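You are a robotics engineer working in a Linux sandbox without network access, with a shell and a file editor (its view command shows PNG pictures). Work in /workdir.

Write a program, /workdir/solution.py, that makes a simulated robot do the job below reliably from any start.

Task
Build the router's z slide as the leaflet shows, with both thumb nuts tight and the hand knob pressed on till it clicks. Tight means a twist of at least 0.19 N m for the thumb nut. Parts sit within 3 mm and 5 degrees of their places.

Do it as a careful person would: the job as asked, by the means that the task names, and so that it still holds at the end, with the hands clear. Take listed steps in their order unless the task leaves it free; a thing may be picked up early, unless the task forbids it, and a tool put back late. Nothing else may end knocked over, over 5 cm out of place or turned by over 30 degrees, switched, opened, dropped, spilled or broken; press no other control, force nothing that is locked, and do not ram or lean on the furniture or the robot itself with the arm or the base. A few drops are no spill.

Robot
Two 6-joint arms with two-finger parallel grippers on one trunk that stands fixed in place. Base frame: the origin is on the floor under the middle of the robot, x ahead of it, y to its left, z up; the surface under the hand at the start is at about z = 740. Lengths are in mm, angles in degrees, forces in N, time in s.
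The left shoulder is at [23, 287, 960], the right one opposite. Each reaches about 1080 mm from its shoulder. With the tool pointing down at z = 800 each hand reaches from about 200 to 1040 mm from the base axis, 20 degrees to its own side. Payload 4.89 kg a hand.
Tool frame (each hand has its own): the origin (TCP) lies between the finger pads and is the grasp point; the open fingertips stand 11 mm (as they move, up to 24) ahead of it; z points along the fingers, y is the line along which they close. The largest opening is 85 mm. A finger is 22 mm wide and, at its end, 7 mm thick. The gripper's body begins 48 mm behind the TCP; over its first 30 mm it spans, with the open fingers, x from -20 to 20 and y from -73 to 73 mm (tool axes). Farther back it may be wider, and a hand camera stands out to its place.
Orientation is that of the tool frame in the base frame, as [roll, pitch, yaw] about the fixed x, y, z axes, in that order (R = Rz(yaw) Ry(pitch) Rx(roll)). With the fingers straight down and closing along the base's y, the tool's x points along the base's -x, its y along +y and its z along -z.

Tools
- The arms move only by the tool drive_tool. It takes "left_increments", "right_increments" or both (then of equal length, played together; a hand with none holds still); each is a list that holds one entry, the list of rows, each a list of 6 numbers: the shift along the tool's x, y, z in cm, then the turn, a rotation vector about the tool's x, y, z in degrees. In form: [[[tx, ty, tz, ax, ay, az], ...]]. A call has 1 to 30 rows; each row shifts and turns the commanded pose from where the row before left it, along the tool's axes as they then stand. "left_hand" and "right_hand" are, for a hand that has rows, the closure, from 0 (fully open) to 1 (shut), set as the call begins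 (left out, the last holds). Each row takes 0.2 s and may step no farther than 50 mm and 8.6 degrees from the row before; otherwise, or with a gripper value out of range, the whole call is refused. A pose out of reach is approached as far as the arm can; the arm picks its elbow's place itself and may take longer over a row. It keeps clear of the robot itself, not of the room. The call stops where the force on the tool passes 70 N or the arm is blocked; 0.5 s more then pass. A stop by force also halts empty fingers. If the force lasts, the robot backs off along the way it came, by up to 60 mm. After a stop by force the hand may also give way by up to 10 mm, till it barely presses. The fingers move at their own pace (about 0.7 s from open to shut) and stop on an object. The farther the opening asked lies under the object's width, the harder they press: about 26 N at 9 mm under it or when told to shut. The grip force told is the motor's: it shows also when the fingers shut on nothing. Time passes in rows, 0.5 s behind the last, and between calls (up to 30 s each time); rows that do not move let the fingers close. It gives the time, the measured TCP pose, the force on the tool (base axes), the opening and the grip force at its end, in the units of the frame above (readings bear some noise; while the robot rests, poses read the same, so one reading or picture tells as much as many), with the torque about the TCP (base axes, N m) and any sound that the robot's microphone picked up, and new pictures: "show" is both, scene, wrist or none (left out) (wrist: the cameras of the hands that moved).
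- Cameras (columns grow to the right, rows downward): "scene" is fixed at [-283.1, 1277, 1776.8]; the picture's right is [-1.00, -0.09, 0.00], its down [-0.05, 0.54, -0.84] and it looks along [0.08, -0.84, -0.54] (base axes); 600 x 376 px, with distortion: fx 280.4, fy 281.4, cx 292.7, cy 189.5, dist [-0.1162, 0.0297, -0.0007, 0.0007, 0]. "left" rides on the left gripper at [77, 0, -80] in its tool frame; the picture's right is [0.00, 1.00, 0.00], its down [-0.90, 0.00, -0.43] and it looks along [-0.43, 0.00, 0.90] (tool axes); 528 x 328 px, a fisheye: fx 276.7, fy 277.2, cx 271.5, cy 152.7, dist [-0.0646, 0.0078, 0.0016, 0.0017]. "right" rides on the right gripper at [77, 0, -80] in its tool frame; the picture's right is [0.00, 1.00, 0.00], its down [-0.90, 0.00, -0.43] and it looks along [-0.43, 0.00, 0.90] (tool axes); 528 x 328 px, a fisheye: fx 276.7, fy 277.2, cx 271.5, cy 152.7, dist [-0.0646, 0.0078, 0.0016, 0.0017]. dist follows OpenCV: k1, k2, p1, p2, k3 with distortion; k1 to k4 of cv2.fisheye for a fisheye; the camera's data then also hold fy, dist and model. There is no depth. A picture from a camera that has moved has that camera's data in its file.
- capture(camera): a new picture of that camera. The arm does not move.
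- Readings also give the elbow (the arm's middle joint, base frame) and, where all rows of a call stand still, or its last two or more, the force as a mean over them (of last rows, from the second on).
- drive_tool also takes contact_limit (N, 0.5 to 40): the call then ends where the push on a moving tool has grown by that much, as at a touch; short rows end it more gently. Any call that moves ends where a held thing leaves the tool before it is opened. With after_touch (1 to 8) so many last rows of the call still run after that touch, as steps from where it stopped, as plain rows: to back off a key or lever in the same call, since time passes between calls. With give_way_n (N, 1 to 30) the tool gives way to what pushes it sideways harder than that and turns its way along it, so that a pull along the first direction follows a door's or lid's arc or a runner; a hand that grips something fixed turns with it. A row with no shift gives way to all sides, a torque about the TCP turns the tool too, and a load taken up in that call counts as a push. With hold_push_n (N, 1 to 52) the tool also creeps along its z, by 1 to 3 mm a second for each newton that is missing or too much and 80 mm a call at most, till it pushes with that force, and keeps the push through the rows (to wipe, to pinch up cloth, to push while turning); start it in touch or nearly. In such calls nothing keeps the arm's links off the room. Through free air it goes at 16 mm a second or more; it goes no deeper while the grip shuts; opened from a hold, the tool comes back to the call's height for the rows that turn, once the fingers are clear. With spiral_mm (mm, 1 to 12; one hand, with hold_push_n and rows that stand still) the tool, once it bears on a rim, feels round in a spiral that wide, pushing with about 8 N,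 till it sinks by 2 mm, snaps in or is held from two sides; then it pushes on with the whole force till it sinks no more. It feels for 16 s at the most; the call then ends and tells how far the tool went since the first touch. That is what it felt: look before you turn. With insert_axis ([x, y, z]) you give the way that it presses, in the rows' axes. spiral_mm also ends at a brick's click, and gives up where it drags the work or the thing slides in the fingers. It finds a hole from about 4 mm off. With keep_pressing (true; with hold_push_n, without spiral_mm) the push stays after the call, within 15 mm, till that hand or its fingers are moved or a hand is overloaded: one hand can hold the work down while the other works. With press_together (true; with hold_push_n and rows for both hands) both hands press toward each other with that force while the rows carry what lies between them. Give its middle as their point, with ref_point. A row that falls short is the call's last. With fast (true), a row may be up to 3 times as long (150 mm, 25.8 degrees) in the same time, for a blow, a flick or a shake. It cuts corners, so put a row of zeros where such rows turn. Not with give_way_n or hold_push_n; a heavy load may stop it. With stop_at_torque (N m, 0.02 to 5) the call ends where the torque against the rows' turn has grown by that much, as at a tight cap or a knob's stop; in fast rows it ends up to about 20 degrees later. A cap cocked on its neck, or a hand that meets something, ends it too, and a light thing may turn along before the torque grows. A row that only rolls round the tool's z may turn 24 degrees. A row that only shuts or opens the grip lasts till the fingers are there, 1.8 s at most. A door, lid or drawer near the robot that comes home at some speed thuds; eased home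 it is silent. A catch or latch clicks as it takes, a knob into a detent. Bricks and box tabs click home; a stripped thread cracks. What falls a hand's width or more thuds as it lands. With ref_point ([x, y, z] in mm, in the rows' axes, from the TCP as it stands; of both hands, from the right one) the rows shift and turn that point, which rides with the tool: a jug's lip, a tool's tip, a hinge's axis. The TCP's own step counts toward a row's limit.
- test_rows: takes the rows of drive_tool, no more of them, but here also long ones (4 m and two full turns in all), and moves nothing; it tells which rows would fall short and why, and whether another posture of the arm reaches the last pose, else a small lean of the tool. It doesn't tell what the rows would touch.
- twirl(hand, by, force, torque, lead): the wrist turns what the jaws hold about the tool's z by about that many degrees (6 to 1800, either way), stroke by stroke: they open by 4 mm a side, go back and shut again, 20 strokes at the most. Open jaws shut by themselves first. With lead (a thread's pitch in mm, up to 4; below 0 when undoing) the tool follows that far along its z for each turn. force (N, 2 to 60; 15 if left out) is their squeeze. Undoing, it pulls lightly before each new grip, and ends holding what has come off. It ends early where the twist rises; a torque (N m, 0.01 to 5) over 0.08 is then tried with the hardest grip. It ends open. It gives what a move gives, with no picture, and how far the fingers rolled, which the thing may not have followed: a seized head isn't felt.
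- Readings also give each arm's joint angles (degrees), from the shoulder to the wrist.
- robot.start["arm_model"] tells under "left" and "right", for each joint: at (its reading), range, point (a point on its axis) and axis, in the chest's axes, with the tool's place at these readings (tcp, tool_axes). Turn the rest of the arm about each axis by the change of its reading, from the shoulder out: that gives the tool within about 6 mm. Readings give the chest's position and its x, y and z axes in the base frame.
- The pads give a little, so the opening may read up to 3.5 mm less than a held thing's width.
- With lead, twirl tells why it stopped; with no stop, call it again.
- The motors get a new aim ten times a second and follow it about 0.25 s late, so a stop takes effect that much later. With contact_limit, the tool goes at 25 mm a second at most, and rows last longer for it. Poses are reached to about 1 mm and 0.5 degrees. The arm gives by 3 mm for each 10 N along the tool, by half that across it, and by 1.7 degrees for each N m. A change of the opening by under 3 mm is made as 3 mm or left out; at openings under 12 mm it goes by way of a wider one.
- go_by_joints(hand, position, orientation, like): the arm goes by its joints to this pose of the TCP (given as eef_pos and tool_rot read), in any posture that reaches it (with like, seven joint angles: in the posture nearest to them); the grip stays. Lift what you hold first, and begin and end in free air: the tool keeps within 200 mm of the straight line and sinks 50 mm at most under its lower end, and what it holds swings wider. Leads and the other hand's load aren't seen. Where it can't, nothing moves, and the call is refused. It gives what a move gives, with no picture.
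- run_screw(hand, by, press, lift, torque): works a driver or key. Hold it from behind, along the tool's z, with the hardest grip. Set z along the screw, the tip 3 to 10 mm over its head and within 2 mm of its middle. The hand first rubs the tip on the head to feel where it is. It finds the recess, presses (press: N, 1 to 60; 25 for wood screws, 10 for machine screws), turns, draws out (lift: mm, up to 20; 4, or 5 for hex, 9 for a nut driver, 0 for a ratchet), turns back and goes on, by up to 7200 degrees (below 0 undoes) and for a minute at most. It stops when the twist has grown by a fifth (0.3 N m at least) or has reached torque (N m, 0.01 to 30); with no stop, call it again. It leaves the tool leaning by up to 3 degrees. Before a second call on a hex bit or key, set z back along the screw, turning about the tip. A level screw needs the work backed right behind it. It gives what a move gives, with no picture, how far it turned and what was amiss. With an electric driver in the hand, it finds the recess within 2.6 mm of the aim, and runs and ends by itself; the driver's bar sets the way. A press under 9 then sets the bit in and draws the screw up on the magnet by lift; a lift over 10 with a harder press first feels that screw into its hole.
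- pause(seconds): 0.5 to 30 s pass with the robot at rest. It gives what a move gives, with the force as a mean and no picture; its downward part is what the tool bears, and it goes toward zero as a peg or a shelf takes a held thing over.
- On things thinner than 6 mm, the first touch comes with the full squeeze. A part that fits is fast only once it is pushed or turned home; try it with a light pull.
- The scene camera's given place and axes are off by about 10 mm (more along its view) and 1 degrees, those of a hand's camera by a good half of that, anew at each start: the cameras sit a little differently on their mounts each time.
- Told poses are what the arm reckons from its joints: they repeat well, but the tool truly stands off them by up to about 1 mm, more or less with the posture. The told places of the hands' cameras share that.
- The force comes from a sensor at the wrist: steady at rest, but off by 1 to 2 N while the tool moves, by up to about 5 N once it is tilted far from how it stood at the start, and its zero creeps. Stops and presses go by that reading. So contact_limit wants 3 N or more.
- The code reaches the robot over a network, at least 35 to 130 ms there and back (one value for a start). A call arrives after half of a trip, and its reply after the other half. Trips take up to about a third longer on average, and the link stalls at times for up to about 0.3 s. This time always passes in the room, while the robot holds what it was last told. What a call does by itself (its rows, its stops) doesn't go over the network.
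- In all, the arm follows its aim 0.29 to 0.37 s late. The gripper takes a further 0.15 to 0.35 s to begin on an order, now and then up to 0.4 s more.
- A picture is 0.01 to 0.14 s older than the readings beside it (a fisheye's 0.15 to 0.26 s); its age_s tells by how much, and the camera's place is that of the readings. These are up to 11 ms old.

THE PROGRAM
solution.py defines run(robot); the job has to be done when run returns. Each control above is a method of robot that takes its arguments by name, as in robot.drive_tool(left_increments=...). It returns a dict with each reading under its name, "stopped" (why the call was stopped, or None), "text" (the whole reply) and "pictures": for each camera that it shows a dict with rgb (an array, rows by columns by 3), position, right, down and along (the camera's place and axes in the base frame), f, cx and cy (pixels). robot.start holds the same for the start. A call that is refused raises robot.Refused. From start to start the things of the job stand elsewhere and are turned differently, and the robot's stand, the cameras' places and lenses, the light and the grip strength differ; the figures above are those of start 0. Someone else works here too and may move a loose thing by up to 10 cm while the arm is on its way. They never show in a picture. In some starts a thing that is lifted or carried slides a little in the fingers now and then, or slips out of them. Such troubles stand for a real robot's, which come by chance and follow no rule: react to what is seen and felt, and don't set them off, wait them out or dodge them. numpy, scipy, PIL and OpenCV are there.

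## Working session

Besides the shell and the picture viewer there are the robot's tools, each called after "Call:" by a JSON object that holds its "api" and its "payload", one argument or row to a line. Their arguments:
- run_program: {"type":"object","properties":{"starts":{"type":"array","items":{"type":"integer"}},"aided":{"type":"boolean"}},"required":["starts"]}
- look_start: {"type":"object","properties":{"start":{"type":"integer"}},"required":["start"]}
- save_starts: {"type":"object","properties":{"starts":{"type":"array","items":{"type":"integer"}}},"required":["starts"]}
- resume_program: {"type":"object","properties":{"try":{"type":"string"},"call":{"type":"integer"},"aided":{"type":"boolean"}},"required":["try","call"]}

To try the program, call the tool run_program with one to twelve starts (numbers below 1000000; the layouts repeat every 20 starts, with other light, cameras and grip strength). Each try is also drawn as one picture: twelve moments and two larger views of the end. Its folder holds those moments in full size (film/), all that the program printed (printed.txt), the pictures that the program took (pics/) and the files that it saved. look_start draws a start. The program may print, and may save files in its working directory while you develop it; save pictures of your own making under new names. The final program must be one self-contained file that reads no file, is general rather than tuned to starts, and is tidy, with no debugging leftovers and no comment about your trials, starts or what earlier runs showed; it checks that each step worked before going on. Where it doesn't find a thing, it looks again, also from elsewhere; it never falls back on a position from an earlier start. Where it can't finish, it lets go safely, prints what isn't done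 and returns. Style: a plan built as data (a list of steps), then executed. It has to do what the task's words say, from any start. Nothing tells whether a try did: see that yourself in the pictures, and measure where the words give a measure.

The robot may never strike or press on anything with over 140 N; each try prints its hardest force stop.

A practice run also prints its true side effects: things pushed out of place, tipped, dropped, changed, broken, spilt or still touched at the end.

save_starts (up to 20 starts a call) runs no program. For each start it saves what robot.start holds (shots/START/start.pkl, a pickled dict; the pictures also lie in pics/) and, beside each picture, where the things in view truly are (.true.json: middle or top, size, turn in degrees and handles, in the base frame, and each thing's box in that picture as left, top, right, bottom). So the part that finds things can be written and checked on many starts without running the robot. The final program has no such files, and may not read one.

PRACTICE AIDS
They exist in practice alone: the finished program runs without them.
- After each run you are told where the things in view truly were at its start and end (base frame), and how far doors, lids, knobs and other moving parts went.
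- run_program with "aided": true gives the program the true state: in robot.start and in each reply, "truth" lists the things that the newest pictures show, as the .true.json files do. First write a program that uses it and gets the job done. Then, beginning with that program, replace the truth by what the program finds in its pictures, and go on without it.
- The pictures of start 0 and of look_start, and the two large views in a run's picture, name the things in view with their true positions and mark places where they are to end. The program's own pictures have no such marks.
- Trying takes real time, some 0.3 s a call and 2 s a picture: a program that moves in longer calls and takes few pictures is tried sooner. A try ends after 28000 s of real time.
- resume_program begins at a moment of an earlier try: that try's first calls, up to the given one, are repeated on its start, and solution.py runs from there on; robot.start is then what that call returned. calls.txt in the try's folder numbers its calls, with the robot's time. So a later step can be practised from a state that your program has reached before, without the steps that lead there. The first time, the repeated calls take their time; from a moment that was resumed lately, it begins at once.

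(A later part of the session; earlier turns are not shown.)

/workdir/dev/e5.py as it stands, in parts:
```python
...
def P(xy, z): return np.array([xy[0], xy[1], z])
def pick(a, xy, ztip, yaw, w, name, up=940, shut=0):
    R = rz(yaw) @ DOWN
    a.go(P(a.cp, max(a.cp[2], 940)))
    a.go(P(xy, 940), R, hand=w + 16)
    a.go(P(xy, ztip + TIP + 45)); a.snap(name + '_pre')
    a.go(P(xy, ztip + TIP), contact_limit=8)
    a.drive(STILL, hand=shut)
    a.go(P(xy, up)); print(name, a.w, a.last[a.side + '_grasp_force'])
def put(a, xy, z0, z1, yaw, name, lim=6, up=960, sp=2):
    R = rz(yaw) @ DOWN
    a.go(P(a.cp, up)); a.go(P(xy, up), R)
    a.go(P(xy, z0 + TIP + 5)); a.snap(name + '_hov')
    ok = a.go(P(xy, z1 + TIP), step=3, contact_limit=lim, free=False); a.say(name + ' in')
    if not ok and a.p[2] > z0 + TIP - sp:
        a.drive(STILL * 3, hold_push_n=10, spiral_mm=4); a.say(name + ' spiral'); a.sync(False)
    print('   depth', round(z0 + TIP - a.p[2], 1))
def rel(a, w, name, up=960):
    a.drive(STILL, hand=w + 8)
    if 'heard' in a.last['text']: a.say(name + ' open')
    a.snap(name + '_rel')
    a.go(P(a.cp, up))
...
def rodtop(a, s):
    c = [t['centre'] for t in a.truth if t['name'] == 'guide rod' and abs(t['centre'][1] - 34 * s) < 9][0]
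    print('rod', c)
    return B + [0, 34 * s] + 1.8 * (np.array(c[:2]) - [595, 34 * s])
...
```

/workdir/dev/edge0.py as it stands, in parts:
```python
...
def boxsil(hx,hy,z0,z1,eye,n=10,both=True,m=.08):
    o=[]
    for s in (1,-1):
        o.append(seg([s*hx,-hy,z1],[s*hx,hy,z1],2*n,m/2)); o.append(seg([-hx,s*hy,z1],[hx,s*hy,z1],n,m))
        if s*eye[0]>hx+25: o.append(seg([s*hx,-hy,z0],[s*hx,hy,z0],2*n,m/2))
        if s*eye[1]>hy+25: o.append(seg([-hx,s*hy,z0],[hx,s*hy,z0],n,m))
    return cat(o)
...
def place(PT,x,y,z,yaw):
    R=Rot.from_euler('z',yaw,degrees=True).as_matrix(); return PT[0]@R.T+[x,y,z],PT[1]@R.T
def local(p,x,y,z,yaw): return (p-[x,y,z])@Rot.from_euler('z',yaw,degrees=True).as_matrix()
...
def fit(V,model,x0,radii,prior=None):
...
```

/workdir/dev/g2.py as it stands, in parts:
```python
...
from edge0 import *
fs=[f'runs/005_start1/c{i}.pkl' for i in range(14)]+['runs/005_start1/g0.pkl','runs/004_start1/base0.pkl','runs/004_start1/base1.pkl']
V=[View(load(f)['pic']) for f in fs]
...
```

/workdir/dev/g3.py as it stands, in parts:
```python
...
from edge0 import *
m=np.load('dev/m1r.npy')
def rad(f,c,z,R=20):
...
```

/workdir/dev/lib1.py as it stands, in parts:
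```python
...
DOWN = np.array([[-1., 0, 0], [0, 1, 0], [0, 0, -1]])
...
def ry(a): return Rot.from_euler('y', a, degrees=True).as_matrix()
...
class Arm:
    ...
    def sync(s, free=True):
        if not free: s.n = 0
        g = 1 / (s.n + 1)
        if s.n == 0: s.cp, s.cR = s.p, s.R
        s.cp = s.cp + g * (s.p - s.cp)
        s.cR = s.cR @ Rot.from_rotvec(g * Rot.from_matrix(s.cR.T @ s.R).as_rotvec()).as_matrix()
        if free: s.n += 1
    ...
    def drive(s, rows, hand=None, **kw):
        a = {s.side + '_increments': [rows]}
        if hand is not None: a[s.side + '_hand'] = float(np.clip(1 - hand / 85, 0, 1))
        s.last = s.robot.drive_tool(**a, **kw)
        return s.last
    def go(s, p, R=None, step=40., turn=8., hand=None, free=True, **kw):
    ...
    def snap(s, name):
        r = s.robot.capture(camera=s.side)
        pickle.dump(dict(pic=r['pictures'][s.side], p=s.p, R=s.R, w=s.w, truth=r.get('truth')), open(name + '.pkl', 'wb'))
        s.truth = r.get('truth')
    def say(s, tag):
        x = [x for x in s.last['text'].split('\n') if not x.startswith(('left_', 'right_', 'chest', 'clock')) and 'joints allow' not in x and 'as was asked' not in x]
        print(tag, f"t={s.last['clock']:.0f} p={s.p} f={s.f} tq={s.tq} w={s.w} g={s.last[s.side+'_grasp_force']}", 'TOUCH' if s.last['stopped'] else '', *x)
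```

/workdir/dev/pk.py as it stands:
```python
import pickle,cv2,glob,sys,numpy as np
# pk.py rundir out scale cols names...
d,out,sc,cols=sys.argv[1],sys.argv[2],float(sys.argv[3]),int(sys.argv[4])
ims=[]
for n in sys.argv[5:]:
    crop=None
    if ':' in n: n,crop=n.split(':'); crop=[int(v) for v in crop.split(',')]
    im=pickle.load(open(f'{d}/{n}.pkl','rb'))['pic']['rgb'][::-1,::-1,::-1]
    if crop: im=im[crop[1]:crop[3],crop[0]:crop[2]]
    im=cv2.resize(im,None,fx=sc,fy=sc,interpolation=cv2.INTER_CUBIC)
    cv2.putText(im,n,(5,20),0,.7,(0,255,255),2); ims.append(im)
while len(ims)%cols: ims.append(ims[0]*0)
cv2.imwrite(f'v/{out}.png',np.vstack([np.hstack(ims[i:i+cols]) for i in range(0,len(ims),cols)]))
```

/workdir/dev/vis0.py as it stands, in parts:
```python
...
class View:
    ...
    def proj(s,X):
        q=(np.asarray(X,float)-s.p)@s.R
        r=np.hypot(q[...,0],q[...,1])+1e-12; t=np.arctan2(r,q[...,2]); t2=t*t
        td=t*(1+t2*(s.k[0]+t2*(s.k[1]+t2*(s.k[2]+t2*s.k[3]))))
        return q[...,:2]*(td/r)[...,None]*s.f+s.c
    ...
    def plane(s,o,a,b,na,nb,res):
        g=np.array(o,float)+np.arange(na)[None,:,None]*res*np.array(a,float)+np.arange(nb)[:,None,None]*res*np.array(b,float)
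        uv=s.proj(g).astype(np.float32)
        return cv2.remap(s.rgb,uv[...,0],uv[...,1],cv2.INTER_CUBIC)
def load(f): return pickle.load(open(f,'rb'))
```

View /workdir/v/a.png

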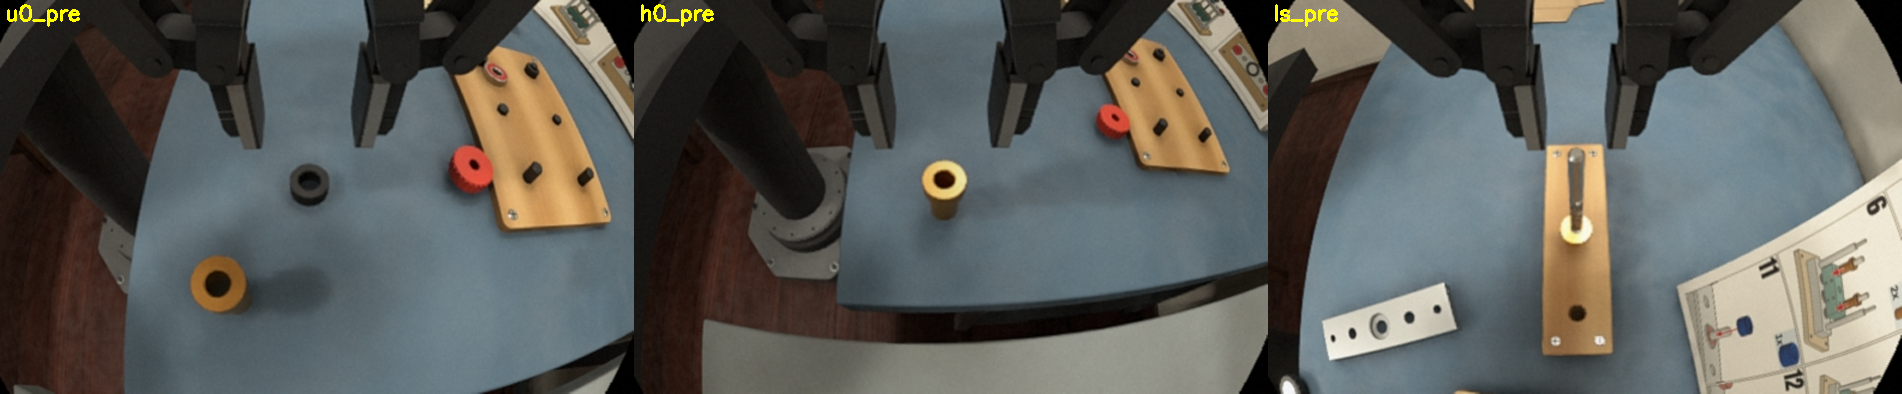

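```bash
cd /workdir; cat > dev/logger.py <<'E'


class _Log:
    def __init__(s, robot):
        s._r = robot; s.start = robot.start; s.Refused = robot.Refused; s._f = open('log.txt', 'w'); s._n = 0; s._k = 0; s._last = robot.start
    def __getattr__(s, name):
        def call(**kw):
            import pickle
            r = getattr(s._r, name)(**kw); s._n += 1
            side = 'left' if 'left_increments' in kw or kw.get('hand') == 'left' or kw.get('camera') == 'left' else 'right'
            a = {k: v for k, v in kw.items() if not k.endswith('increments') and k not in ('hand', 'camera')}
            if side + '_increments' in kw:
                rows = np.array(kw[side + '_increments'][0]); a['d'] = (rows[:, :3].sum(0) * 10).round(1).tolist(); a['n'] = len(rows)
            x = [x for x in r['text'].split('\n') if not x.startswith(('left_', 'right_', 'chest', 'clock')) and 'joints allow' not in x]
            x = ' '.join(x).replace("the force on the tool changed by as much as was asked; the commanded pose now lies on the row's line, as far along as the tool got", 'TOUCH')
            g = lambda k: r.get(side + '_' + k)
            aa = ' '.join(f"{k.replace(side + '_', '')}={round(v, 2) if isinstance(v, float) else v}" for k, v in a.items())
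            for c, p in r.get('pictures', {}).items():
                pickle.dump(dict(pic=p, side=c, truth=r.get('truth'), read={k: v for k, v in r.items() if k not in ('pictures', 'text', 'truth')}), open(f'p{s._n}.pkl', 'wb'))
            if name == 'capture': s._f.write(f"{s._n} {side[0]} PIC {x}\n")
            else: s._f.write(f"{s._n} {side[0]} {name[:5]} {aa} -> t={r.get('clock')} p={g('eef_pos')} r={g('tool_rot')} f={g('wrist_force')} w={g('grip_width')} g={g('grasp_force')} {x}\n".replace(', ', ','))
            s._f.flush()
            return r
        return call


_run = run


def run(robot):
    import builtins
    log = _Log(robot); old = builtins.print
    def both(*a, **k):
        old(*a, file=log._f); log._f.flush()
    globals()['print'] = both
    try:
        _run(log)
    finally:
        log._f.close()
E
sed -i 's/shut=18/shut=16.5/' dev/e5.py; cat dev/lib1.py dev/e5.py dev/logger.py > solution.py
```

```text
(no output)
```

Call:
{"api": "run_program", "payload": {
  "starts": [1],
  "aided": true
}}

```text
start 1: the program ran to its end; ended at 246 s after 147 calls; force stops 0; side effects: none; picture: runs/009_start1/film.png
truly, at the start (base frame, mm): ball bearing middle [589.0, -178.0, 752.0], turned -77.0 degrees; guide rod middle [645.0, 270.0, 809.0], turned -90.0 degrees; rubber buffer middle [442.0, -275.0, 745.0], turned -133.0 degrees; flanged bush middle [673.0, -57.0, 757.0], turned 175.0 degrees; ball bearing middle [640.0, -160.0, 760.0], turned -90.0 degrees; guide rod middle [645.0, 160.0, 809.0], turned -90.0 degrees; rubber buffer middle [498.0, -13.0, 745.0], turned -92.0 degrees; flanged bush middle [407.0, -333.0, 757.0], turned -105.0 degrees; carriage middle [549.0, 251.0, 754.0], turned 166.0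 degrees; lead screw middle [645.0, 215.0, 816.0], turned -90.0 degrees; top bridge middle [474.0, 140.0, 747.0], turned -160.0 degrees; spacer middle [387.0, -17.0, 745.0], turned -16.0 degrees; thumb nut middle [565.0, -109.0, 748.0], turned -131.0 degrees; thumb nut middle [535.0, -267.0, 748.0], turned 133.0 degrees; hand knob middle [349.0, 43.0, 750.0], turned 117.0 degrees; slide leaflet middle [859.0, -8.0, 873.0], turned -80.0 degrees
truly, at the end (base frame, mm): ball bearing middle [589.0, -178.0, 752.0], turned -77.0 degrees; guide rod middle [595.0, 35.0, 817.0], turned -85.0 degrees; flanged bush middle [595.0, 34.0, 802.0], turned 174.0 degrees; ball bearing middle [595.0, 0.0, 773.0], turned -135.0 degrees; guide rod middle [595.0, -34.0, 817.0], turned -90.0 degrees; rubber buffer middle [595.0, 34.0, 779.0], turned -119.0 degrees; flanged bush middle [595.0, -34.0, 801.0], turned -105.0 degrees; carriage middle [545.0, 243.0, 754.0], turned 143.0 degrees; lead screw middle [595.0, 0.0, 837.0], turned -90.0 degrees; top bridge middle [474.0, 140.0, 747.0], turned -160.0 degrees; spacer middle [387.0, -17.0, 745.0], turned -16.0 degrees; thumb nut middle [565.0, -109.0, 748.0], turned -131.0 degrees; thumb nut middle [535.0, -267.0, 748.0], turned 133.0 degrees; hand knob middle [349.0, 43.0, 750.0], turned 117.0 degrees; slide leaflet middle [859.0, -8.0, 873.0], turned -80.0 degrees; flat box lid flap middle [570.0, 570.0, 741.0], turned to 0.0 degrees (shut 90.0, open 0.0)
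truly, parts that move: flat box lid flap turns from 90 (shut) to 0 (open) degrees: 0 at the start, 0 to 0 on the way, 0 at the end; flat box left lid wing turns from 90 (shut) to 0 (open) degrees: 0 at the start, 0 to 0 on the way, 0 at the end; flat box right lid wing turns from 90 (shut) to 0 (open) degrees: 0 at the start, 0 to 0 on the way, 0 at the end; flat box lid turns from 90 (shut) to 0 (open) degrees: 0 at the start, 0 to 0 on the way, 0 at the end
```

```bash
cd /workdir; R=$(ls -d runs/* | tail -1); grep -v '^[0-9]' $R/log.txt | cut -c1-300 | tail -n +10; grep -B3 -E '^(h0|ls) [0-9]' $R/log.txt | cut -c1-420
```

```text
u0 17.6 4.3
rod [595.0, -34.0, 817.0]
u0 in t=106 p=[594.9 -33.3 838.3] f=[-0.1  0.   1.2] tq=[0.03 0.   0.02] w=19.2 g=9.6 
   depth 66.9
u1 18.0 5.0
rod [595.0, 34.0, 817.0]
u1 in t=131 p=[595.2  34.9 838.1] f=[ 0.1 -0.3  0.2] tq=[0.04 0.03 0.02] w=19.6 g=9.3 
   depth 67.1
car 0.0 18.1
car in t=162 p=[595.2   0.8 816.5] f=[0.6 0.1 0.3] tq=[-0.01  0.09  0.02] w=0.0 g=18.7 
   depth 97.7
h0 21.1 23.1
rod [595.0, -34.0, 817.0]
h0 in t=191 p=[595.5 -33.3 832.9] f=[ 0.8 -0.1  0.8] tq=[0.02 0.07 0.02] w=21.1 g=22.8 TOUCH
   depth 95.3
h1 22.1 23.4
rod [595.0, 34.0, 817.0]
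h1 in t=217 p=[595.4  34.9 834.1] f=[-0.6 -0.9  4.4] tq=[0.   0.06 0.04] w=22.1 g=22.5 
   depth 94.1
ls 7.9 22.5
ls in t=243 p=[596.    0.4 899.6] f=[0.3 0.  1.3] tq=[-0.01  0.04  0.02] w=7.9 g=22.9 TOUCH
   depth 42.6
end
102 r drive contact_limit=8 d=[0.0,-0.0,45.0] n=3 -> t=174.2 p=[406.4,-331.7,788.9] r=[179.9,0.3,-90.1] f=[0.4,-0.2,0.3] w=37.9 g=0.0 
103 r drive hand=1.0 d=[0.0,0.0,0.0] n=1 -> t=175.5 p=[406.4,-331.7,789.0] r=[179.9,0.3,-90.1] f=[0.3,0.1,0.8] w=21.1 g=22.7 
104 r drive d=[-0.0,0.0,-149.8] n=5 -> t=177.3 p=[406.1,-332.7,938.5] r=[179.9,0.3,-90.1] f=[0.0,0.3,-0.8] w=21.1 g=23.1 
h0 21.1 23.1
--
134 r drive contact_limit=8 d=[0.0,0.0,45.0] n=3 -> t=227.9 p=[645.3,215.3,878.6] r=[179.8,0.4,-90.1] f=[0.3,0.3,0.5] w=24.0 g=0.1 
135 r drive hand=1.0 d=[0.0,0.0,0.0] n=1 -> t=229.4 p=[645.3,215.4,878.6] r=[179.8,0.4,-90.1] f=[0.2,0.4,0.7] w=7.9 g=22.5 
136 r drive d=[-0.0,0.0,-81.8] n=4 -> t=231.0 p=[646.3,215.3,960.4] r=[179.8,0.4,-90.1] f=[0.1,0.0,-0.1] w=7.9 g=22.5 
ls 7.9 22.5
```

```bash
cd /workdir; R=$(ls -d runs/* | tail -1); grep -B5 -A3 -E '^(car) [0-9]' $R/log.txt | cut -c1-420; grep -E 'heard|left the|slid|stopped' $R/log.txt | cut -c1-330; sed -n '100,104p;132,137p' runs/008_start1/calls.txt
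```

```text
84 r drive d=[-0.0,0.0,116.8] n=4 -> t=140.5 p=[548.7,251.7,822.4] r=[-179.9,-0.2,166.0] f=[-0.1,0.0,0.3] w=52.0 g=0.1 
85 r PIC taken
86 r drive contact_limit=8 d=[-0.0,0.0,45.0] n=3 -> t=143.3 p=[549.0,251.5,777.9] r=[-179.9,-0.2,166.0] f=[0.3,-0.2,0.5] w=52.0 g=0.1 
87 r drive hand=1.0 d=[0.0,0.0,0.0] n=1 -> t=145.4 p=[549.0,251.3,777.9] r=[180.0,-0.2,165.9] f=[0.3,-0.5,0.4] w=36.0 g=22.6 
88 r drive d=[0.1,-0.0,-161.8] n=6 -> t=146.9 p=[548.9,251.8,899.8] r=[179.7,0.0,166.0] f=[0.1,-0.4,0.0] w=0.0 g=18.1 stopped in row 4 (right hand): the held thing left the tool; the commanded pose is now the measured one
car 0.0 18.1
89 r drive d=[0.0,-0.0,-60.2] n=3 -> t=148.3 p=[549.3,251.7,960.2] r=[179.7,0.0,166.0] f=[0.6,0.0,0.3] w=0.0 g=18.2 
90 r drive d=[89.9,-202.6,-0.0] n=15 -> t=152.1 p=[594.6,0.4,959.1] r=[179.9,0.4,-90.0] f=[0.5,-0.4,0.1] w=0.0 g=18.8 
91 r drive d=[0.0,-0.0,40.8] n=3 -> t=153.4 p=[594.7,0.6,917.6] r=[179.8,0.3,-90.1] f=[0.5,-0.1,0.5] w=0.0 g=18.2 
31 l drive contact_limit=6 d=[0.0,0.0,27.0] n=10 -> t=51.5 p=[594.6,-33.9,872.7] r=[179.9,0.1,89.7] f=[-0.1,0.1,0.8] w=10.0 g=22.6 stopped in row 10 (left hand): TOUCH
46 l drive contact_limit=6 d=[0.0,-0.0,27.0] n=11 -> t=73.5 p=[595.0,33.9,871.7] r=[-180.0,0.1,89.7] f=[-0.5,0.2,0.8] w=10.0 g=22.9 stopped in row 11 (left hand): TOUCH
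57 r drive hand=0.81 d=[0.0,0.0,0.0] n=1 -> t=92.9 p=[441.6,-274.0,767.0] r=[179.9,0.1,-90.0] f=[0.0,0.0,0.0] w=19.6 g=0.1 stopped in row 1 (right hand): the held thing left the tool; the commanded pose is now the measured one
88 r drive d=[0.1,-0.0,-161.8] n=6 -> t=146.9 p=[548.9,251.8,899.8] r=[179.7,0.0,166.0] f=[0.1,-0.4,0.0] w=0.0 g=18.1 stopped in row 4 (right hand): the held thing left the tool; the commanded pose is now the measured one
110 r drive contact_limit=6 d=[0.0,-0.0,11.9] n=5 -> t=191.0 p=[595.5,-33.3,832.9] r=[179.9,0.4,-90.1] f=[0.8,-0.1,0.8] w=21.1 g=22.8 stopped in row 5 (right hand): TOUCH
144 r drive contact_limit=6 d=[0.0,0.0,54.0] n=19 -> t=242.9 p=[596.0,0.4,899.6] r=[179.9,0.4,-90.1] f=[0.3,0.0,1.3] w=7.9 g=22.9 stopped in row 19 (right hand): TOUCH
100 168.3 s drive_tool
101 168.4 s capture
102 171.2 s drive_tool
103 172.6 s drive_tool
104 174.3 s drive_tool
132 216.6 s drive_tool
133 218.1 s drive_tool
134 219.7 s drive_tool
135 221.3 s drive_tool
136 223.4 s drive_tool
137 223.5 s capture
```

```bash
cd /workdir
python3 - <<'E'
s=open('/workdir/dev/e5.py').read()
i=s.index('def run(robot)')
s=s[:i]+'''def run(robot):
    a = Arm(robot, 'right'); l = Arm(robot, 'left')
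    o = np.array([-.3, .6])
    pick(a, o + [545, 243], 752, -37, 36, 'car')
    put(a, B, 878 + 12, 784 + 8, 90, 'car'); rel(a, 36, 'car')
    for k, (xy, s) in enumerate([([407, -333], -1), ([673, -57], 1)]):
        pick(a, o + xy, 766, 90, 22, f'h{k}')
        put(a, rodtop(a, s), 878 + 26, 808, 90, f'h{k}'); rel(a, 22, f'h{k}')
    pick(a, o + [645, 215], 844, 90, 8, 'ls', 960)
    a.go([540, 215, 960]); a.go([540, 0, 960]); a.snap('ls_side')
    put(a, B, 812 + 96, 769 + 90, 90, 'ls'); rel(a, 8, 'ls', 980)
    pick(a, o + [474, 140], 742, 20, 40, 'br')
    put(a, B, 905 + 2, 862, 90, 'br', sp=35); 
    a.snap('br_in'); print([t for t in a.truth if t['name'] in ('top bridge', 'lead screw', 'carriage')])
    print('end')
'''
open('/workdir/dev/e5.py','w').write(s)
E
cat dev/lib1.py dev/e5.py dev/logger.py > solution.py
```

```text
(no output)
```

Call:
{"api": "resume_program", "payload": {
  "try": "runs/009_start1",
  "call": 88,
  "aided": true
}}

```text
start 1: the program ran to its end; ended at 276 s after 78 calls; force stops 0; side effects: slide bridge is still touched; picture: runs/010_start1/film.png
truly, at the start (base frame, mm): ball bearing middle [589.0, -178.0, 752.0], turned -77.0 degrees; guide rod middle [645.0, 270.0, 809.0], turned -90.0 degrees; rubber buffer middle [442.0, -275.0, 745.0], turned -133.0 degrees; flanged bush middle [673.0, -57.0, 757.0], turned 175.0 degrees; ball bearing middle [640.0, -160.0, 760.0], turned -90.0 degrees; guide rod middle [645.0, 160.0, 809.0], turned -90.0 degrees; rubber buffer middle [498.0, -13.0, 745.0], turned -92.0 degrees; flanged bush middle [407.0, -333.0, 757.0], turned -105.0 degrees; carriage middle [549.0, 251.0, 754.0], turned 166.0 degrees; lead screw middle [645.0, 215.0, 816.0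], turned -90.0 degrees; top bridge middle [474.0, 140.0, 747.0], turned -160.0 degrees; spacer middle [387.0, -17.0, 745.0], turned -16.0 degrees; thumb nut middle [565.0, -109.0, 748.0], turned -131.0 degrees; thumb nut middle [535.0, -267.0, 748.0], turned 133.0 degrees; hand knob middle [349.0, 43.0, 750.0], turned 117.0 degrees; slide leaflet middle [859.0, -8.0, 873.0], turned -80.0 degrees
truly, at the end (base frame, mm): ball bearing middle [589.0, -178.0, 752.0], turned -77.0 degrees; guide rod middle [595.0, 34.0, 817.0], turned -84.0 degrees; rubber buffer middle [595.0, -34.0, 779.0], turned -133.0 degrees; flanged bush middle [595.0, 34.0, 803.0], turned 172.0 degrees; ball bearing middle [595.0, 0.0, 773.0], turned -134.0 degrees; guide rod middle [595.0, -34.0, 817.0], turned -90.0 degrees; rubber buffer middle [595.0, 34.0, 779.0], turned -119.0 degrees; flanged bush middle [595.0, -34.0, 803.0], turned -105.0 degrees; carriage middle [595.0, 0.0, 798.0], turned -90.0 degrees; lead screw middle [595.0, 0.0, 837.0], turned -90.0 degrees; top bridge middle [596.0, 0.0, 873.0], turned -90.0 degrees; spacer middle [387.0, -17.0, 745.0], turned -16.0 degrees; thumb nut middle [565.0, -109.0, 748.0], turned -131.0 degrees; thumb nut middle [535.0, -267.0, 748.0], turned 133.0 degrees; hand knob middle [349.0, 43.0, 750.0], turned 117.0 degrees; slide leaflet middle [859.0, -8.0, 873.0], turned -80.0 degrees
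truly, parts that move: flat box lid flap turns from 90 (shut) to 0 (open) degrees: 0 at the start, 0 to 0 on the way, 0 at the end
```

```bash
cd /workdir; R=$(ls -d runs/* | tail -1); echo $R; grep -v '^[0-9]' $R/log.txt | cut -c1-600 ; grep -E 'heard|left the' $R/log.txt | cut -c1-330; tail -2 $R/calls.txt; python3 dev/pk.py $R a 1.2 3 ls_rel br_hov br_in
```

```text
runs/010_start1
car 36.0 22.9
car in t=174 p=[594.4   1.5 820.4] f=[ 0.1  0.1 -1.7] tq=[0.01 0.04 0.03] w=36.0 g=22.9 TOUCH
   depth 93.8
h0 21.1 22.5
rod [595.0, -34.0, 817.0]
h0 in t=202 p=[594.3 -32.9 836.4] f=[0.4 0.2 0.6] tq=[-0.03  0.03  0.04] w=21.1 g=22.7 TOUCH
   depth 91.8
h1 22.1 23.0
rod [595.0, 34.0, 817.0]
h1 in t=226 p=[594.8  34.4 859.1] f=[ 0.3 -0.5 -0.4] tq=[0.02 0.13 0.02] w=22.1 g=22.6 TOUCH
   depth 69.1
ls 7.9 22.5
ls in t=251 p=[594.8   1.1 890.1] f=[0.5 0.5 1. ] tq=[-0.04  0.04  0.02] w=7.9 g=23.8 TOUCH
   depth 42.1
br 40.0 22.9
br in t=276 p=[595.5   1.1 893.3] f=[ 0.7 -0.1  0.9] tq=[ 0.03  0.13 -0.02] w=40.0 g=22.9 TOUCH
   depth 37.9
[{'name': 'carriage', 'centre': [595.0, 0.0, 798.0], 'size': [96.0, 36.0, 28.0], 'yaw': -90.0, 'tilt': 0, 'foot_top_z': [784.0, 812.0]}, {'name': 'lead screw', 'centre': [595.0, 0.0, 837.0], 'size': [22.0, 22.0, 136.0], 'yaw': -90.0, 'tilt': 0, 'foot_top_z': [769.0, 905.0]}, {'name': 'top bridge', 'centre': [596.0, 0.0, 873.0], 'size': [148.0, 40.0, 14.0], 'yaw': -90.0, 'tilt': 0, 'foot_top_z': [866.0, 880.0]}]
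end
165 276.4 s drive_tool
166 276.5 s capture
```

View /workdir/v/a.png

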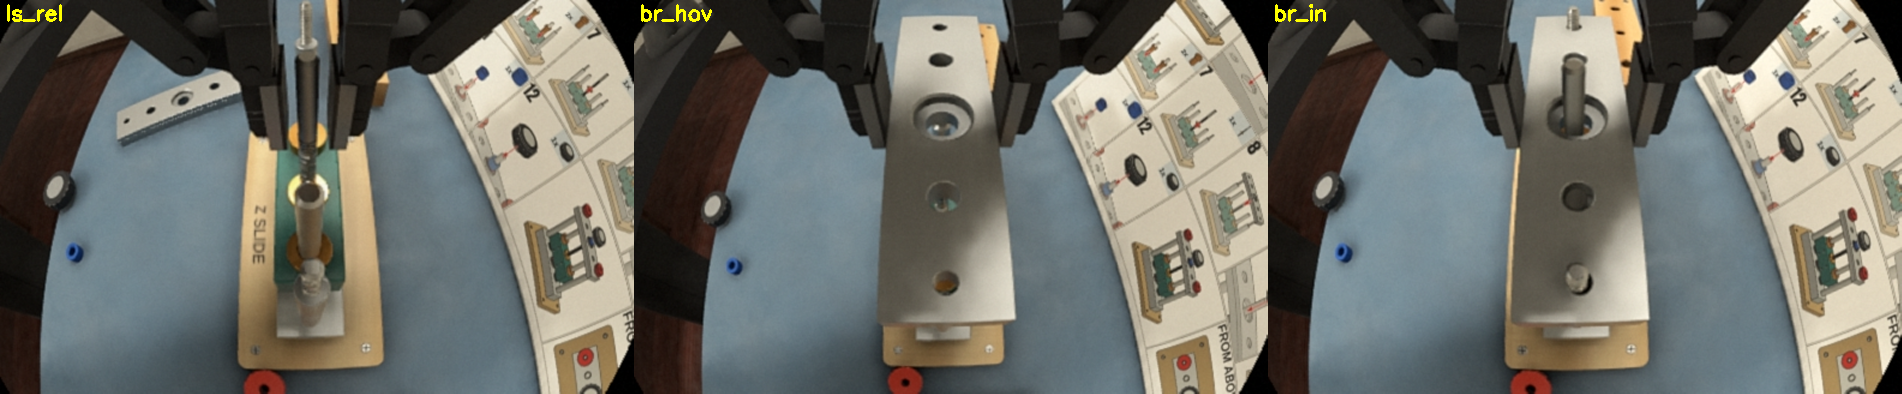

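```bash
cd /workdir
python3 - <<'E'
s=open('/workdir/dev/e5.py').read()
i=s.index('def run(robot)')
s=s[:i]+'''def tr(a, names):
    print([(t['name'][:9], *t['centre'], t['yaw'], t['tilt']) for t in a.last['truth'] if t['name'] in names and t['centre'][2] > 800])
def run(robot):
    a = Arm(robot, 'right'); l = Arm(robot, 'left')
    o = np.array([-.3, .6])
    rel(a, 40, 'br')
    pick(a, o + [589, -178], 750, 45, 22, 'b2')
    put(a, B, 905 + 2, 876, 90, 'b2'); rel(a, 22, 'b2'); tr(a, ['ball bearing'])
    for k, (xy, s) in enumerate([([535, -267], -1), ([565, -109], 1)]):
        pick(a, o + xy, 744, 90, 26, f'n{k}')
        put(a, B + [0, 62 * s], 892 + 4, 880, 90, f'n{k}', sp=-5); a.snap(f'n{k}_on'); tr(a, ['thumb nut'])
        for i in range(3):
            a.last = robot.twirl(hand='right', by=1800, lead=1.0, torque=0.3); a.say('twirl'); tr(a, ['thumb nut'])
            if a.p[2] < 884 + TIP + 1: break
        a.sync(False); a.snap(f'n{k}_end'); a.go(P(a.cp, 960))
    pick(a, o + [387, -17], 742, 0, 16, 'sp')
    put(a, B, 905 + 2, 880, 90, 'sp'); rel(a, 16, 'sp'); tr(a, ['spacer'])
    pick(a, o + [349, 43], 744, 0, 38, 'kn')
    put(a, B, 905 + 4, 890, 90, 'kn', sp=-5); tr(a, ['hand knob'])
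    for f in (15, 25, 35):
        a.drive(STILL * 8, hold_push_n=f); a.say(f'push {f}'); tr(a, ['hand knob'])
        if 'click' in a.last['text']: break
    a.sync(False)
    rel(a, 38, 'kn'); tr(a, ['hand knob'])
    a.go([500, 0, 930], ry(-40) @ DOWN, hand=85); a.snap('final')
    print('end')
'''
open('/workdir/dev/e5.py','w').write(s)
E
cat dev/lib1.py dev/e5.py dev/logger.py > solution.py
```

```text
(no output)
```

Call:
{"api": "resume_program", "payload": {
  "try": "runs/010_start1",
  "call": 165,
  "aided": true
}}

```text
start 1: the program ran to its end; ended at 582 s after 90 calls; force stops 0; side effects: none; picture: runs/011_start1/film.png
truly, at the start (base frame, mm): ball bearing middle [589.0, -178.0, 752.0], turned -77.0 degrees; guide rod middle [645.0, 270.0, 809.0], turned -90.0 degrees; rubber buffer middle [442.0, -275.0, 745.0], turned -133.0 degrees; flanged bush middle [673.0, -57.0, 757.0], turned 175.0 degrees; ball bearing middle [640.0, -160.0, 760.0], turned -90.0 degrees; guide rod middle [645.0, 160.0, 809.0], turned -90.0 degrees; rubber buffer middle [498.0, -13.0, 745.0], turned -92.0 degrees; flanged bush middle [407.0, -333.0, 757.0], turned -105.0 degrees; carriage middle [549.0, 251.0, 754.0], turned 166.0 degrees; lead screw middle [645.0, 215.0, 816.0], turned -90.0 degrees; top bridge middle [474.0, 140.0, 747.0], turned -160.0 degrees; spacer middle [387.0, -17.0, 745.0], turned -16.0 degrees; thumb nut middle [565.0, -109.0, 748.0], turned -131.0 degrees; thumb nut middle [535.0, -267.0, 748.0], turned 133.0 degrees; hand knob middle [349.0, 43.0, 750.0], turned 117.0 degrees; slide leaflet middle [859.0, -8.0, 873.0], turned -80.0 degrees
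truly, at the end (base frame, mm): ball bearing middle [589.0, -178.0, 752.0], turned -77.0 degrees; guide rod middle [595.0, 34.0, 817.0], turned -83.0 degrees; rubber buffer middle [595.0, -34.0, 779.0], turned -133.0 degrees; flanged bush middle [595.0, 34.0, 803.0], turned 173.0 degrees; ball bearing middle [595.0, 0.0, 773.0], turned -112.0 degrees; guide rod middle [595.0, -34.0, 817.0], turned -89.0 degrees; rubber buffer middle [595.0, 34.0, 779.0], turned -119.0 degrees; flanged bush middle [595.0, -34.0, 803.0], turned -105.0 degrees; carriage middle [595.0, 0.0, 798.0], turned -90.0 degrees; lead screw middle [595.0, 0.0, 837.0], turned -86.0 degrees; top bridge middle [594.0, 0.0, 873.0], turned -90.0 degrees; spacer middle [595.0, 0.0, 880.0], turned 76.0 degrees; thumb nut middle [565.0, -109.0, 748.0], turned -131.0 degrees; thumb nut middle [595.0, -62.0, 887.0], turned 102.0 degrees; hand knob middle [595.0, 0.0, 902.0], turned -153.0 degrees; flat box lid flap middle [570.0, 570.0, 741.0], turned to 0.0 degrees (shut 90.0, open 0.0)
truly, parts that move: flat box lid flap turns from 90 (shut) to 0 (open) degrees: 0 at the start, 0 to 0 on the way, 0 at the end
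```

```bash
cd /workdir; R=$(ls -d runs/* | tail -1); echo $R; grep -v '^[0-9]' $R/log.txt | cut -c1-600 ; grep -E 'left the' $R/log.txt | cut -c1-330; grep -n twirl $R/calls.txt; python3 dev/pk.py $R a 1.2 3 b2_rel n0_hov n1_end sp_rel kn_hov final
```

```text
runs/011_start1
b2 0.0 18.6
b2 in t=295 p=[595.2   0.7 929.6] f=[ 0.1 -0.1  1.2] tq=[0.02 0.06 0.03] w=0.0 g=12.4 TOUCH
b2 spiral t=312 p=[595.1  -0.3 929.5] f=[0.3 1.7 9.1] tq=[0.02 0.13 0.  ] w=0.0 g=12.6  the right tool went since the first touch: [-0.2, -1.1, 0.0]
   depth 1.7
[]
n0 25.2 22.3
n0 in t=334 p=[594.9 -61.2 918.5] f=[0.6 0.3 0.7] tq=[-0.05  0.05  0.01] w=25.2 g=22.6 TOUCH
   depth 1.7
[('thumb nut', 595.0, -62.0, 893.0, 134.0, 0)]
twirl t=402 p=[595.1 -61.7 916.6] f=[ 0.5  0.8 -0.1] tq=[-0.11  0.08  0.02] w=38.4 g=0.0  fingers rolled: 1120.0 strokes: 7
[('thumb nut', 595.0, -62.0, 890.0, 95.0, 0)]
twirl t=467 p=[594.5 -61.9 914.6] f=[0.7 0.1 0.2] tq=[-0.03  0.12  0.03] w=38.4 g=0.1  fingers rolled: 900.0 strokes: 6
[('thumb nut', 595.0, -62.0, 888.0, -84.0, 0)]
twirl t=494 p=[594.7 -61.4 914.4] f=[ 0.7  0.2 -0.2] tq=[-0.02  0.11  0.03] w=38.9 g=0.0 TOUCH fingers rolled: 126.0 strokes: 3 stopped: the twist at the wrist rose to the torque asked for
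[('thumb nut', 595.0, -62.0, 887.0, 102.0, 0)]
n1 0.0 16.6
n1 in t=514 p=[594.7  62.7 916. ] f=[0.5 0.7 1.4] tq=[-0.09  0.08  0.04] w=0.0 g=16.4 TOUCH
   depth 4.2
[('thumb nut', 595.0, -62.0, 887.0, 102.0, 0)]
twirl t=516 p=[594.7  62.7 916.1] f=[0.3 0.2 0.6] tq=[-0.01  0.05  0.03] w=0.0 g=16.1 TOUCH fingers rolled: 0.0 strokes: 0 stopped: the jaws are shut, and hold nothing
[('thumb nut', 595.0, -62.0, 887.0, 102.0, 0)]
twirl t=519 p=[594.7  62.7 916.1] f=[0.4 0.3 0.5] tq=[-0.03  0.06  0.04] w=0.0 g=16.7 TOUCH fingers rolled: 0.0 strokes: 0 stopped: the jaws are shut, and hold nothing
[('thumb nut', 595.0, -62.0, 887.0, 102.0, 0)]
twirl t=521 p=[594.7  62.7 916.1] f=[0.5 0.3 0.6] tq=[-0.05  0.06  0.04] w=0.0 g=16.9 TOUCH fingers rolled: 0.0 strokes: 0 stopped: the jaws are shut, and hold nothing
[('thumb nut', 595.0, -62.0, 887.0, 102.0, 0)]
sp 15.6 22.6
sp in t=544 p=[595.3   0.9 904.6] f=[0.3 0.3 0.9] tq=[-0.04  0.09  0.04] w=15.6 g=22.7 
   depth 26.6
[('spacer', 595.0, 0.0, 880.0, 76.0, 0)]
kn 37.9 22.5
kn in t=568 p=[595.1   0.7 921.2] f=[0.4 0.2 1.5] tq=[-0.04  0.12  0.05] w=37.9 g=22.8 TOUCH
   depth 12.0
[('hand knob', 595.0, 0.0, 903.0, -152.0, 1)]
push 15 t=570 p=[595.5   1.  920.8] f=[-0.6 -0.8 14.2] tq=[-0.06  0.14  0.05] w=37.9 g=22.3 
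[('hand knob', 596.0, 0.0, 903.0, -152.0, 1)]
push 25 t=573 p=[595.6   1.8 910.1] f=[-0.8 -0.9 18.2] tq=[-0.04  0.11  0.06] w=37.6 g=22.3  heard: snap
[('hand knob', 596.0, 0.0, 902.0, -153.0, 0)]
push 35 t=575 p=[595.5   1.5 902.8] f=[-3.9 -1.2 34.3] tq=[-0.07  0.51  0.09] w=37.6 g=21.5 
[('hand knob', 595.0, 0.0, 902.0, -153.0, 0)]
[('hand knob', 595.0, 0.0, 902.0, -153.0, 0)]
end
198:198 402.3 s twirl
199:199 467.4 s twirl
200:200 493.5 s twirl
216:216 516.5 s twirl
217:217 518.8 s twirl
218:218 521.1 s twirl
```

View /workdir/v/a.png

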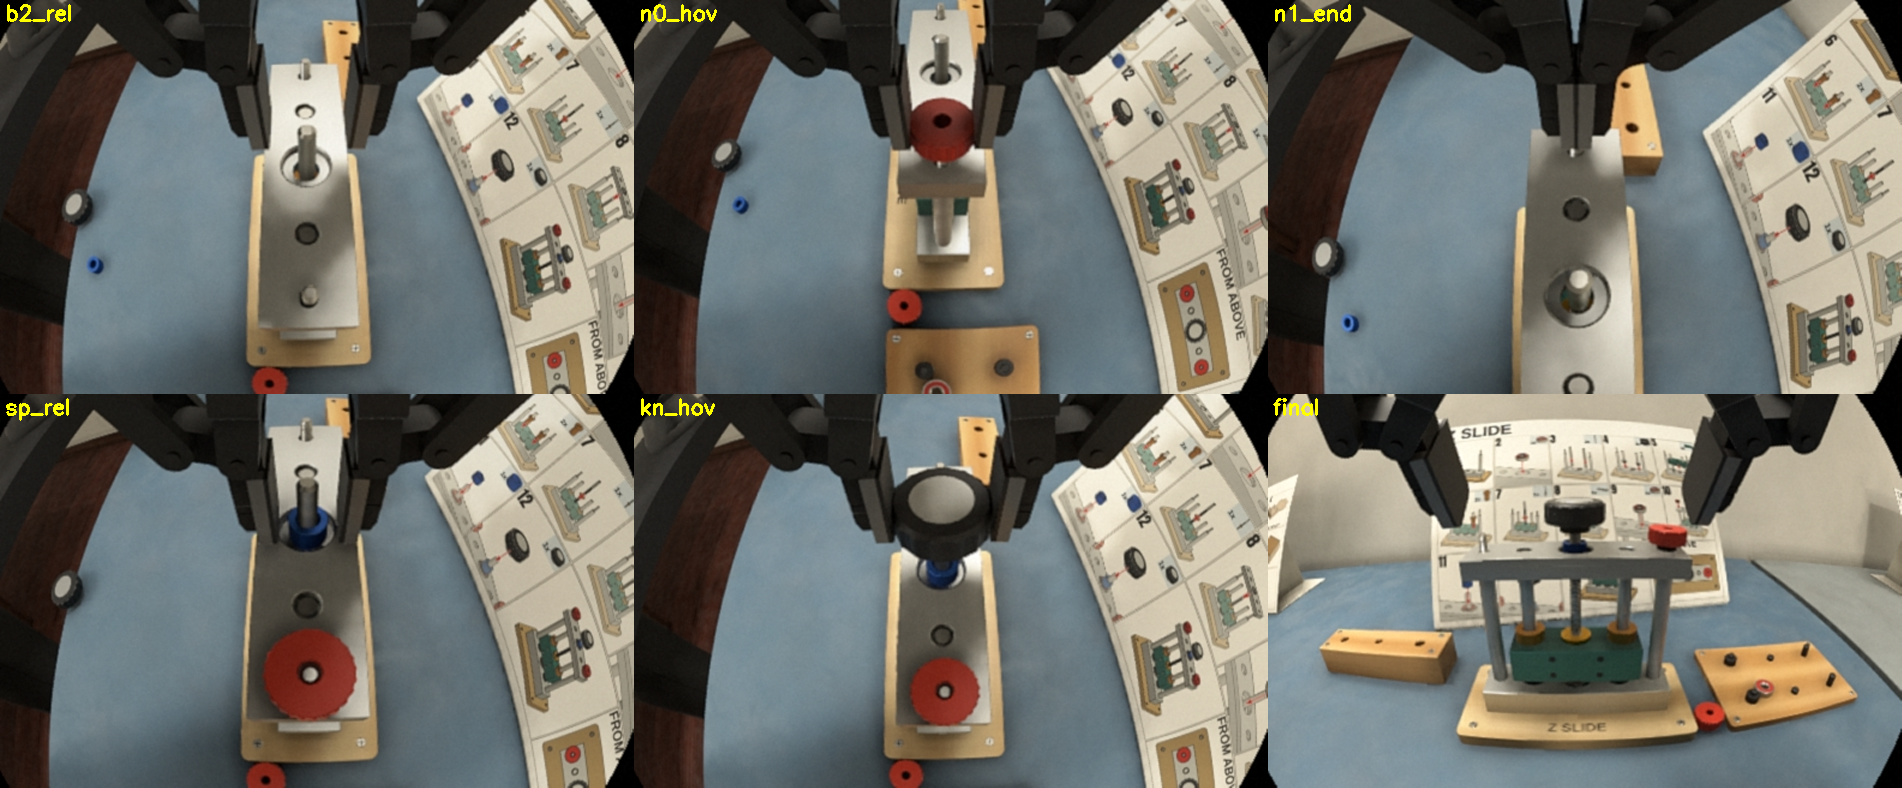

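```bash
cd /workdir
cat > dev/g4.py <<'E'
import sys; sys.path.insert(0,'dev')
from edge0 import *
m=np.load('dev/m1r.npy')
fs=[f'runs/005_start1/c{i}.pkl' for i in (0,1,2,3,4,6,7,10,11)]+[f'runs/004_start1/{n}.pkl' for n in 'base1 board0 board1 board2 nut0 rack0'.split()]+['runs/011_start1/final.pkl']
V=[View(load(f)['pic'],m) for f in fs]
for name,x0,idx in [('rack',[645,215,0,776,20,78],[0,1,2,3,4,6,7,9,14,15]),('board',[605,-215,0,748,60,86],[0,1,2,3,4,9,10,11,12,15])]:
    W=[V[i] for i in idx]; eyes={}
    def model(x,i,new):
        if new: eyes[i]=local(W[i].p,x[0],x[1],0,x[2])
        L=boxsil(x0[4],x0[5],740,x[3],eyes[i],m=.16)
        return place((L[0]*[x[4]/x0[4],x[5]/x0[5],1],L[1]),x[0],x[1],0,x[2])
    x,e=fit(W,model,x0,[6,4,3,2,1.5]); print(name,x,np.median(abs(e)))
def grid(im,o0,o1,res,s0,s1,st=5):
    im=im[...,::-1].copy()
    for i in range(0,im.shape[1],int(st/res)): im[::3,i]=(0,255,0); cv2.putText(im,str(int(o0+s0*i*res)),(i,12),0,.33,(0,255,255))
    for i in range(0,im.shape[0],int(st/res)): im[i,::3]=(0,255,0); cv2.putText(im,str(int(o1+s1*i*res)),(0,i),0,.33,(0,255,255))
    return im
v=V[-1]
a=grid(v.plane([594.6,80,920],[0,-1,0],[0,0,-1],960,960,1/6),80,920,1/6,-1,-1,10)
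b=grid(V[8].plane([570,-95,770],[0,-1,0],[0,0,-1],1140//1,210,1/6),-95,770,1/6,-1,-1,10)[:,:]
c=grid(v.plane([570,-135,775],[0,-1,0],[0,0,-1],900,240,1/6),-135,775,1/6,-1,-1,10)
d=grid(V[14].plane([645,240,820],[0,-1,0],[0,0,-1],300,480,1/6),240,820,1/6,-1,-1,10)
e=grid(View(load('runs/004_start1/bush0.pkl')['pic'],m).plane([407,-308,795],[0,-1,0],[0,0,-1],300,480,1/6),-308,795,1/6,-1,-1,10)
f=grid(View(load('runs/004_start1/board2.pkl')['pic'],m).plane([570,-135,795],[0,-1,0],[0,0,-1],300,480,1/6),-135,795,1/6,-1,-1,10)
cv2.imwrite('v/a.png',np.hstack([a,np.vstack([b[:,:900],c,np.zeros((30,900,3),np.uint8),np.hstack([d,e,f])])]))
# leaflet corners from leaf0 of run 003 (clicked in 3x flipped picture)
v=View(load('runs/003_start1/leaf0.pkl')['pic'],m)
uv=np.array([[296,862],[1240,850],[1250,163],[267,172]]); uv=np.array([527,327])-((uv+.5)/3-.5)
def cor(x):
    L=np.array([[0,x[3],0],[0,-x[3],0],[x[4],-x[3],x[5]],[x[4],x[3],x[5]]]); return L@Rot.from_euler('z',x[2],degrees=True).as_matrix().T+[x[0],x[1],740]
r=least_squares(lambda x:np.r_[(v.proj(cor(x))-uv).ravel(),(x[3]-210)*3],[765,-25,10,210,130,265]); print('leaflet',r.x,r.fun)
E
python3 dev/g4.py
```

```text
rack [644.51 217.05   0.12 772.92  24.02  85.46] 0.21099547894660342
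board [ 610.15 -215.15    0.07  746.86   60.08   88.14] 0.17487306994100768
leaflet [768.46 -22.48  10.4  210.34 145.88 267.58] [-2.3  -1.06  2.7  -0.86 -0.23  0.22 -0.23 -0.22  1.03]
```

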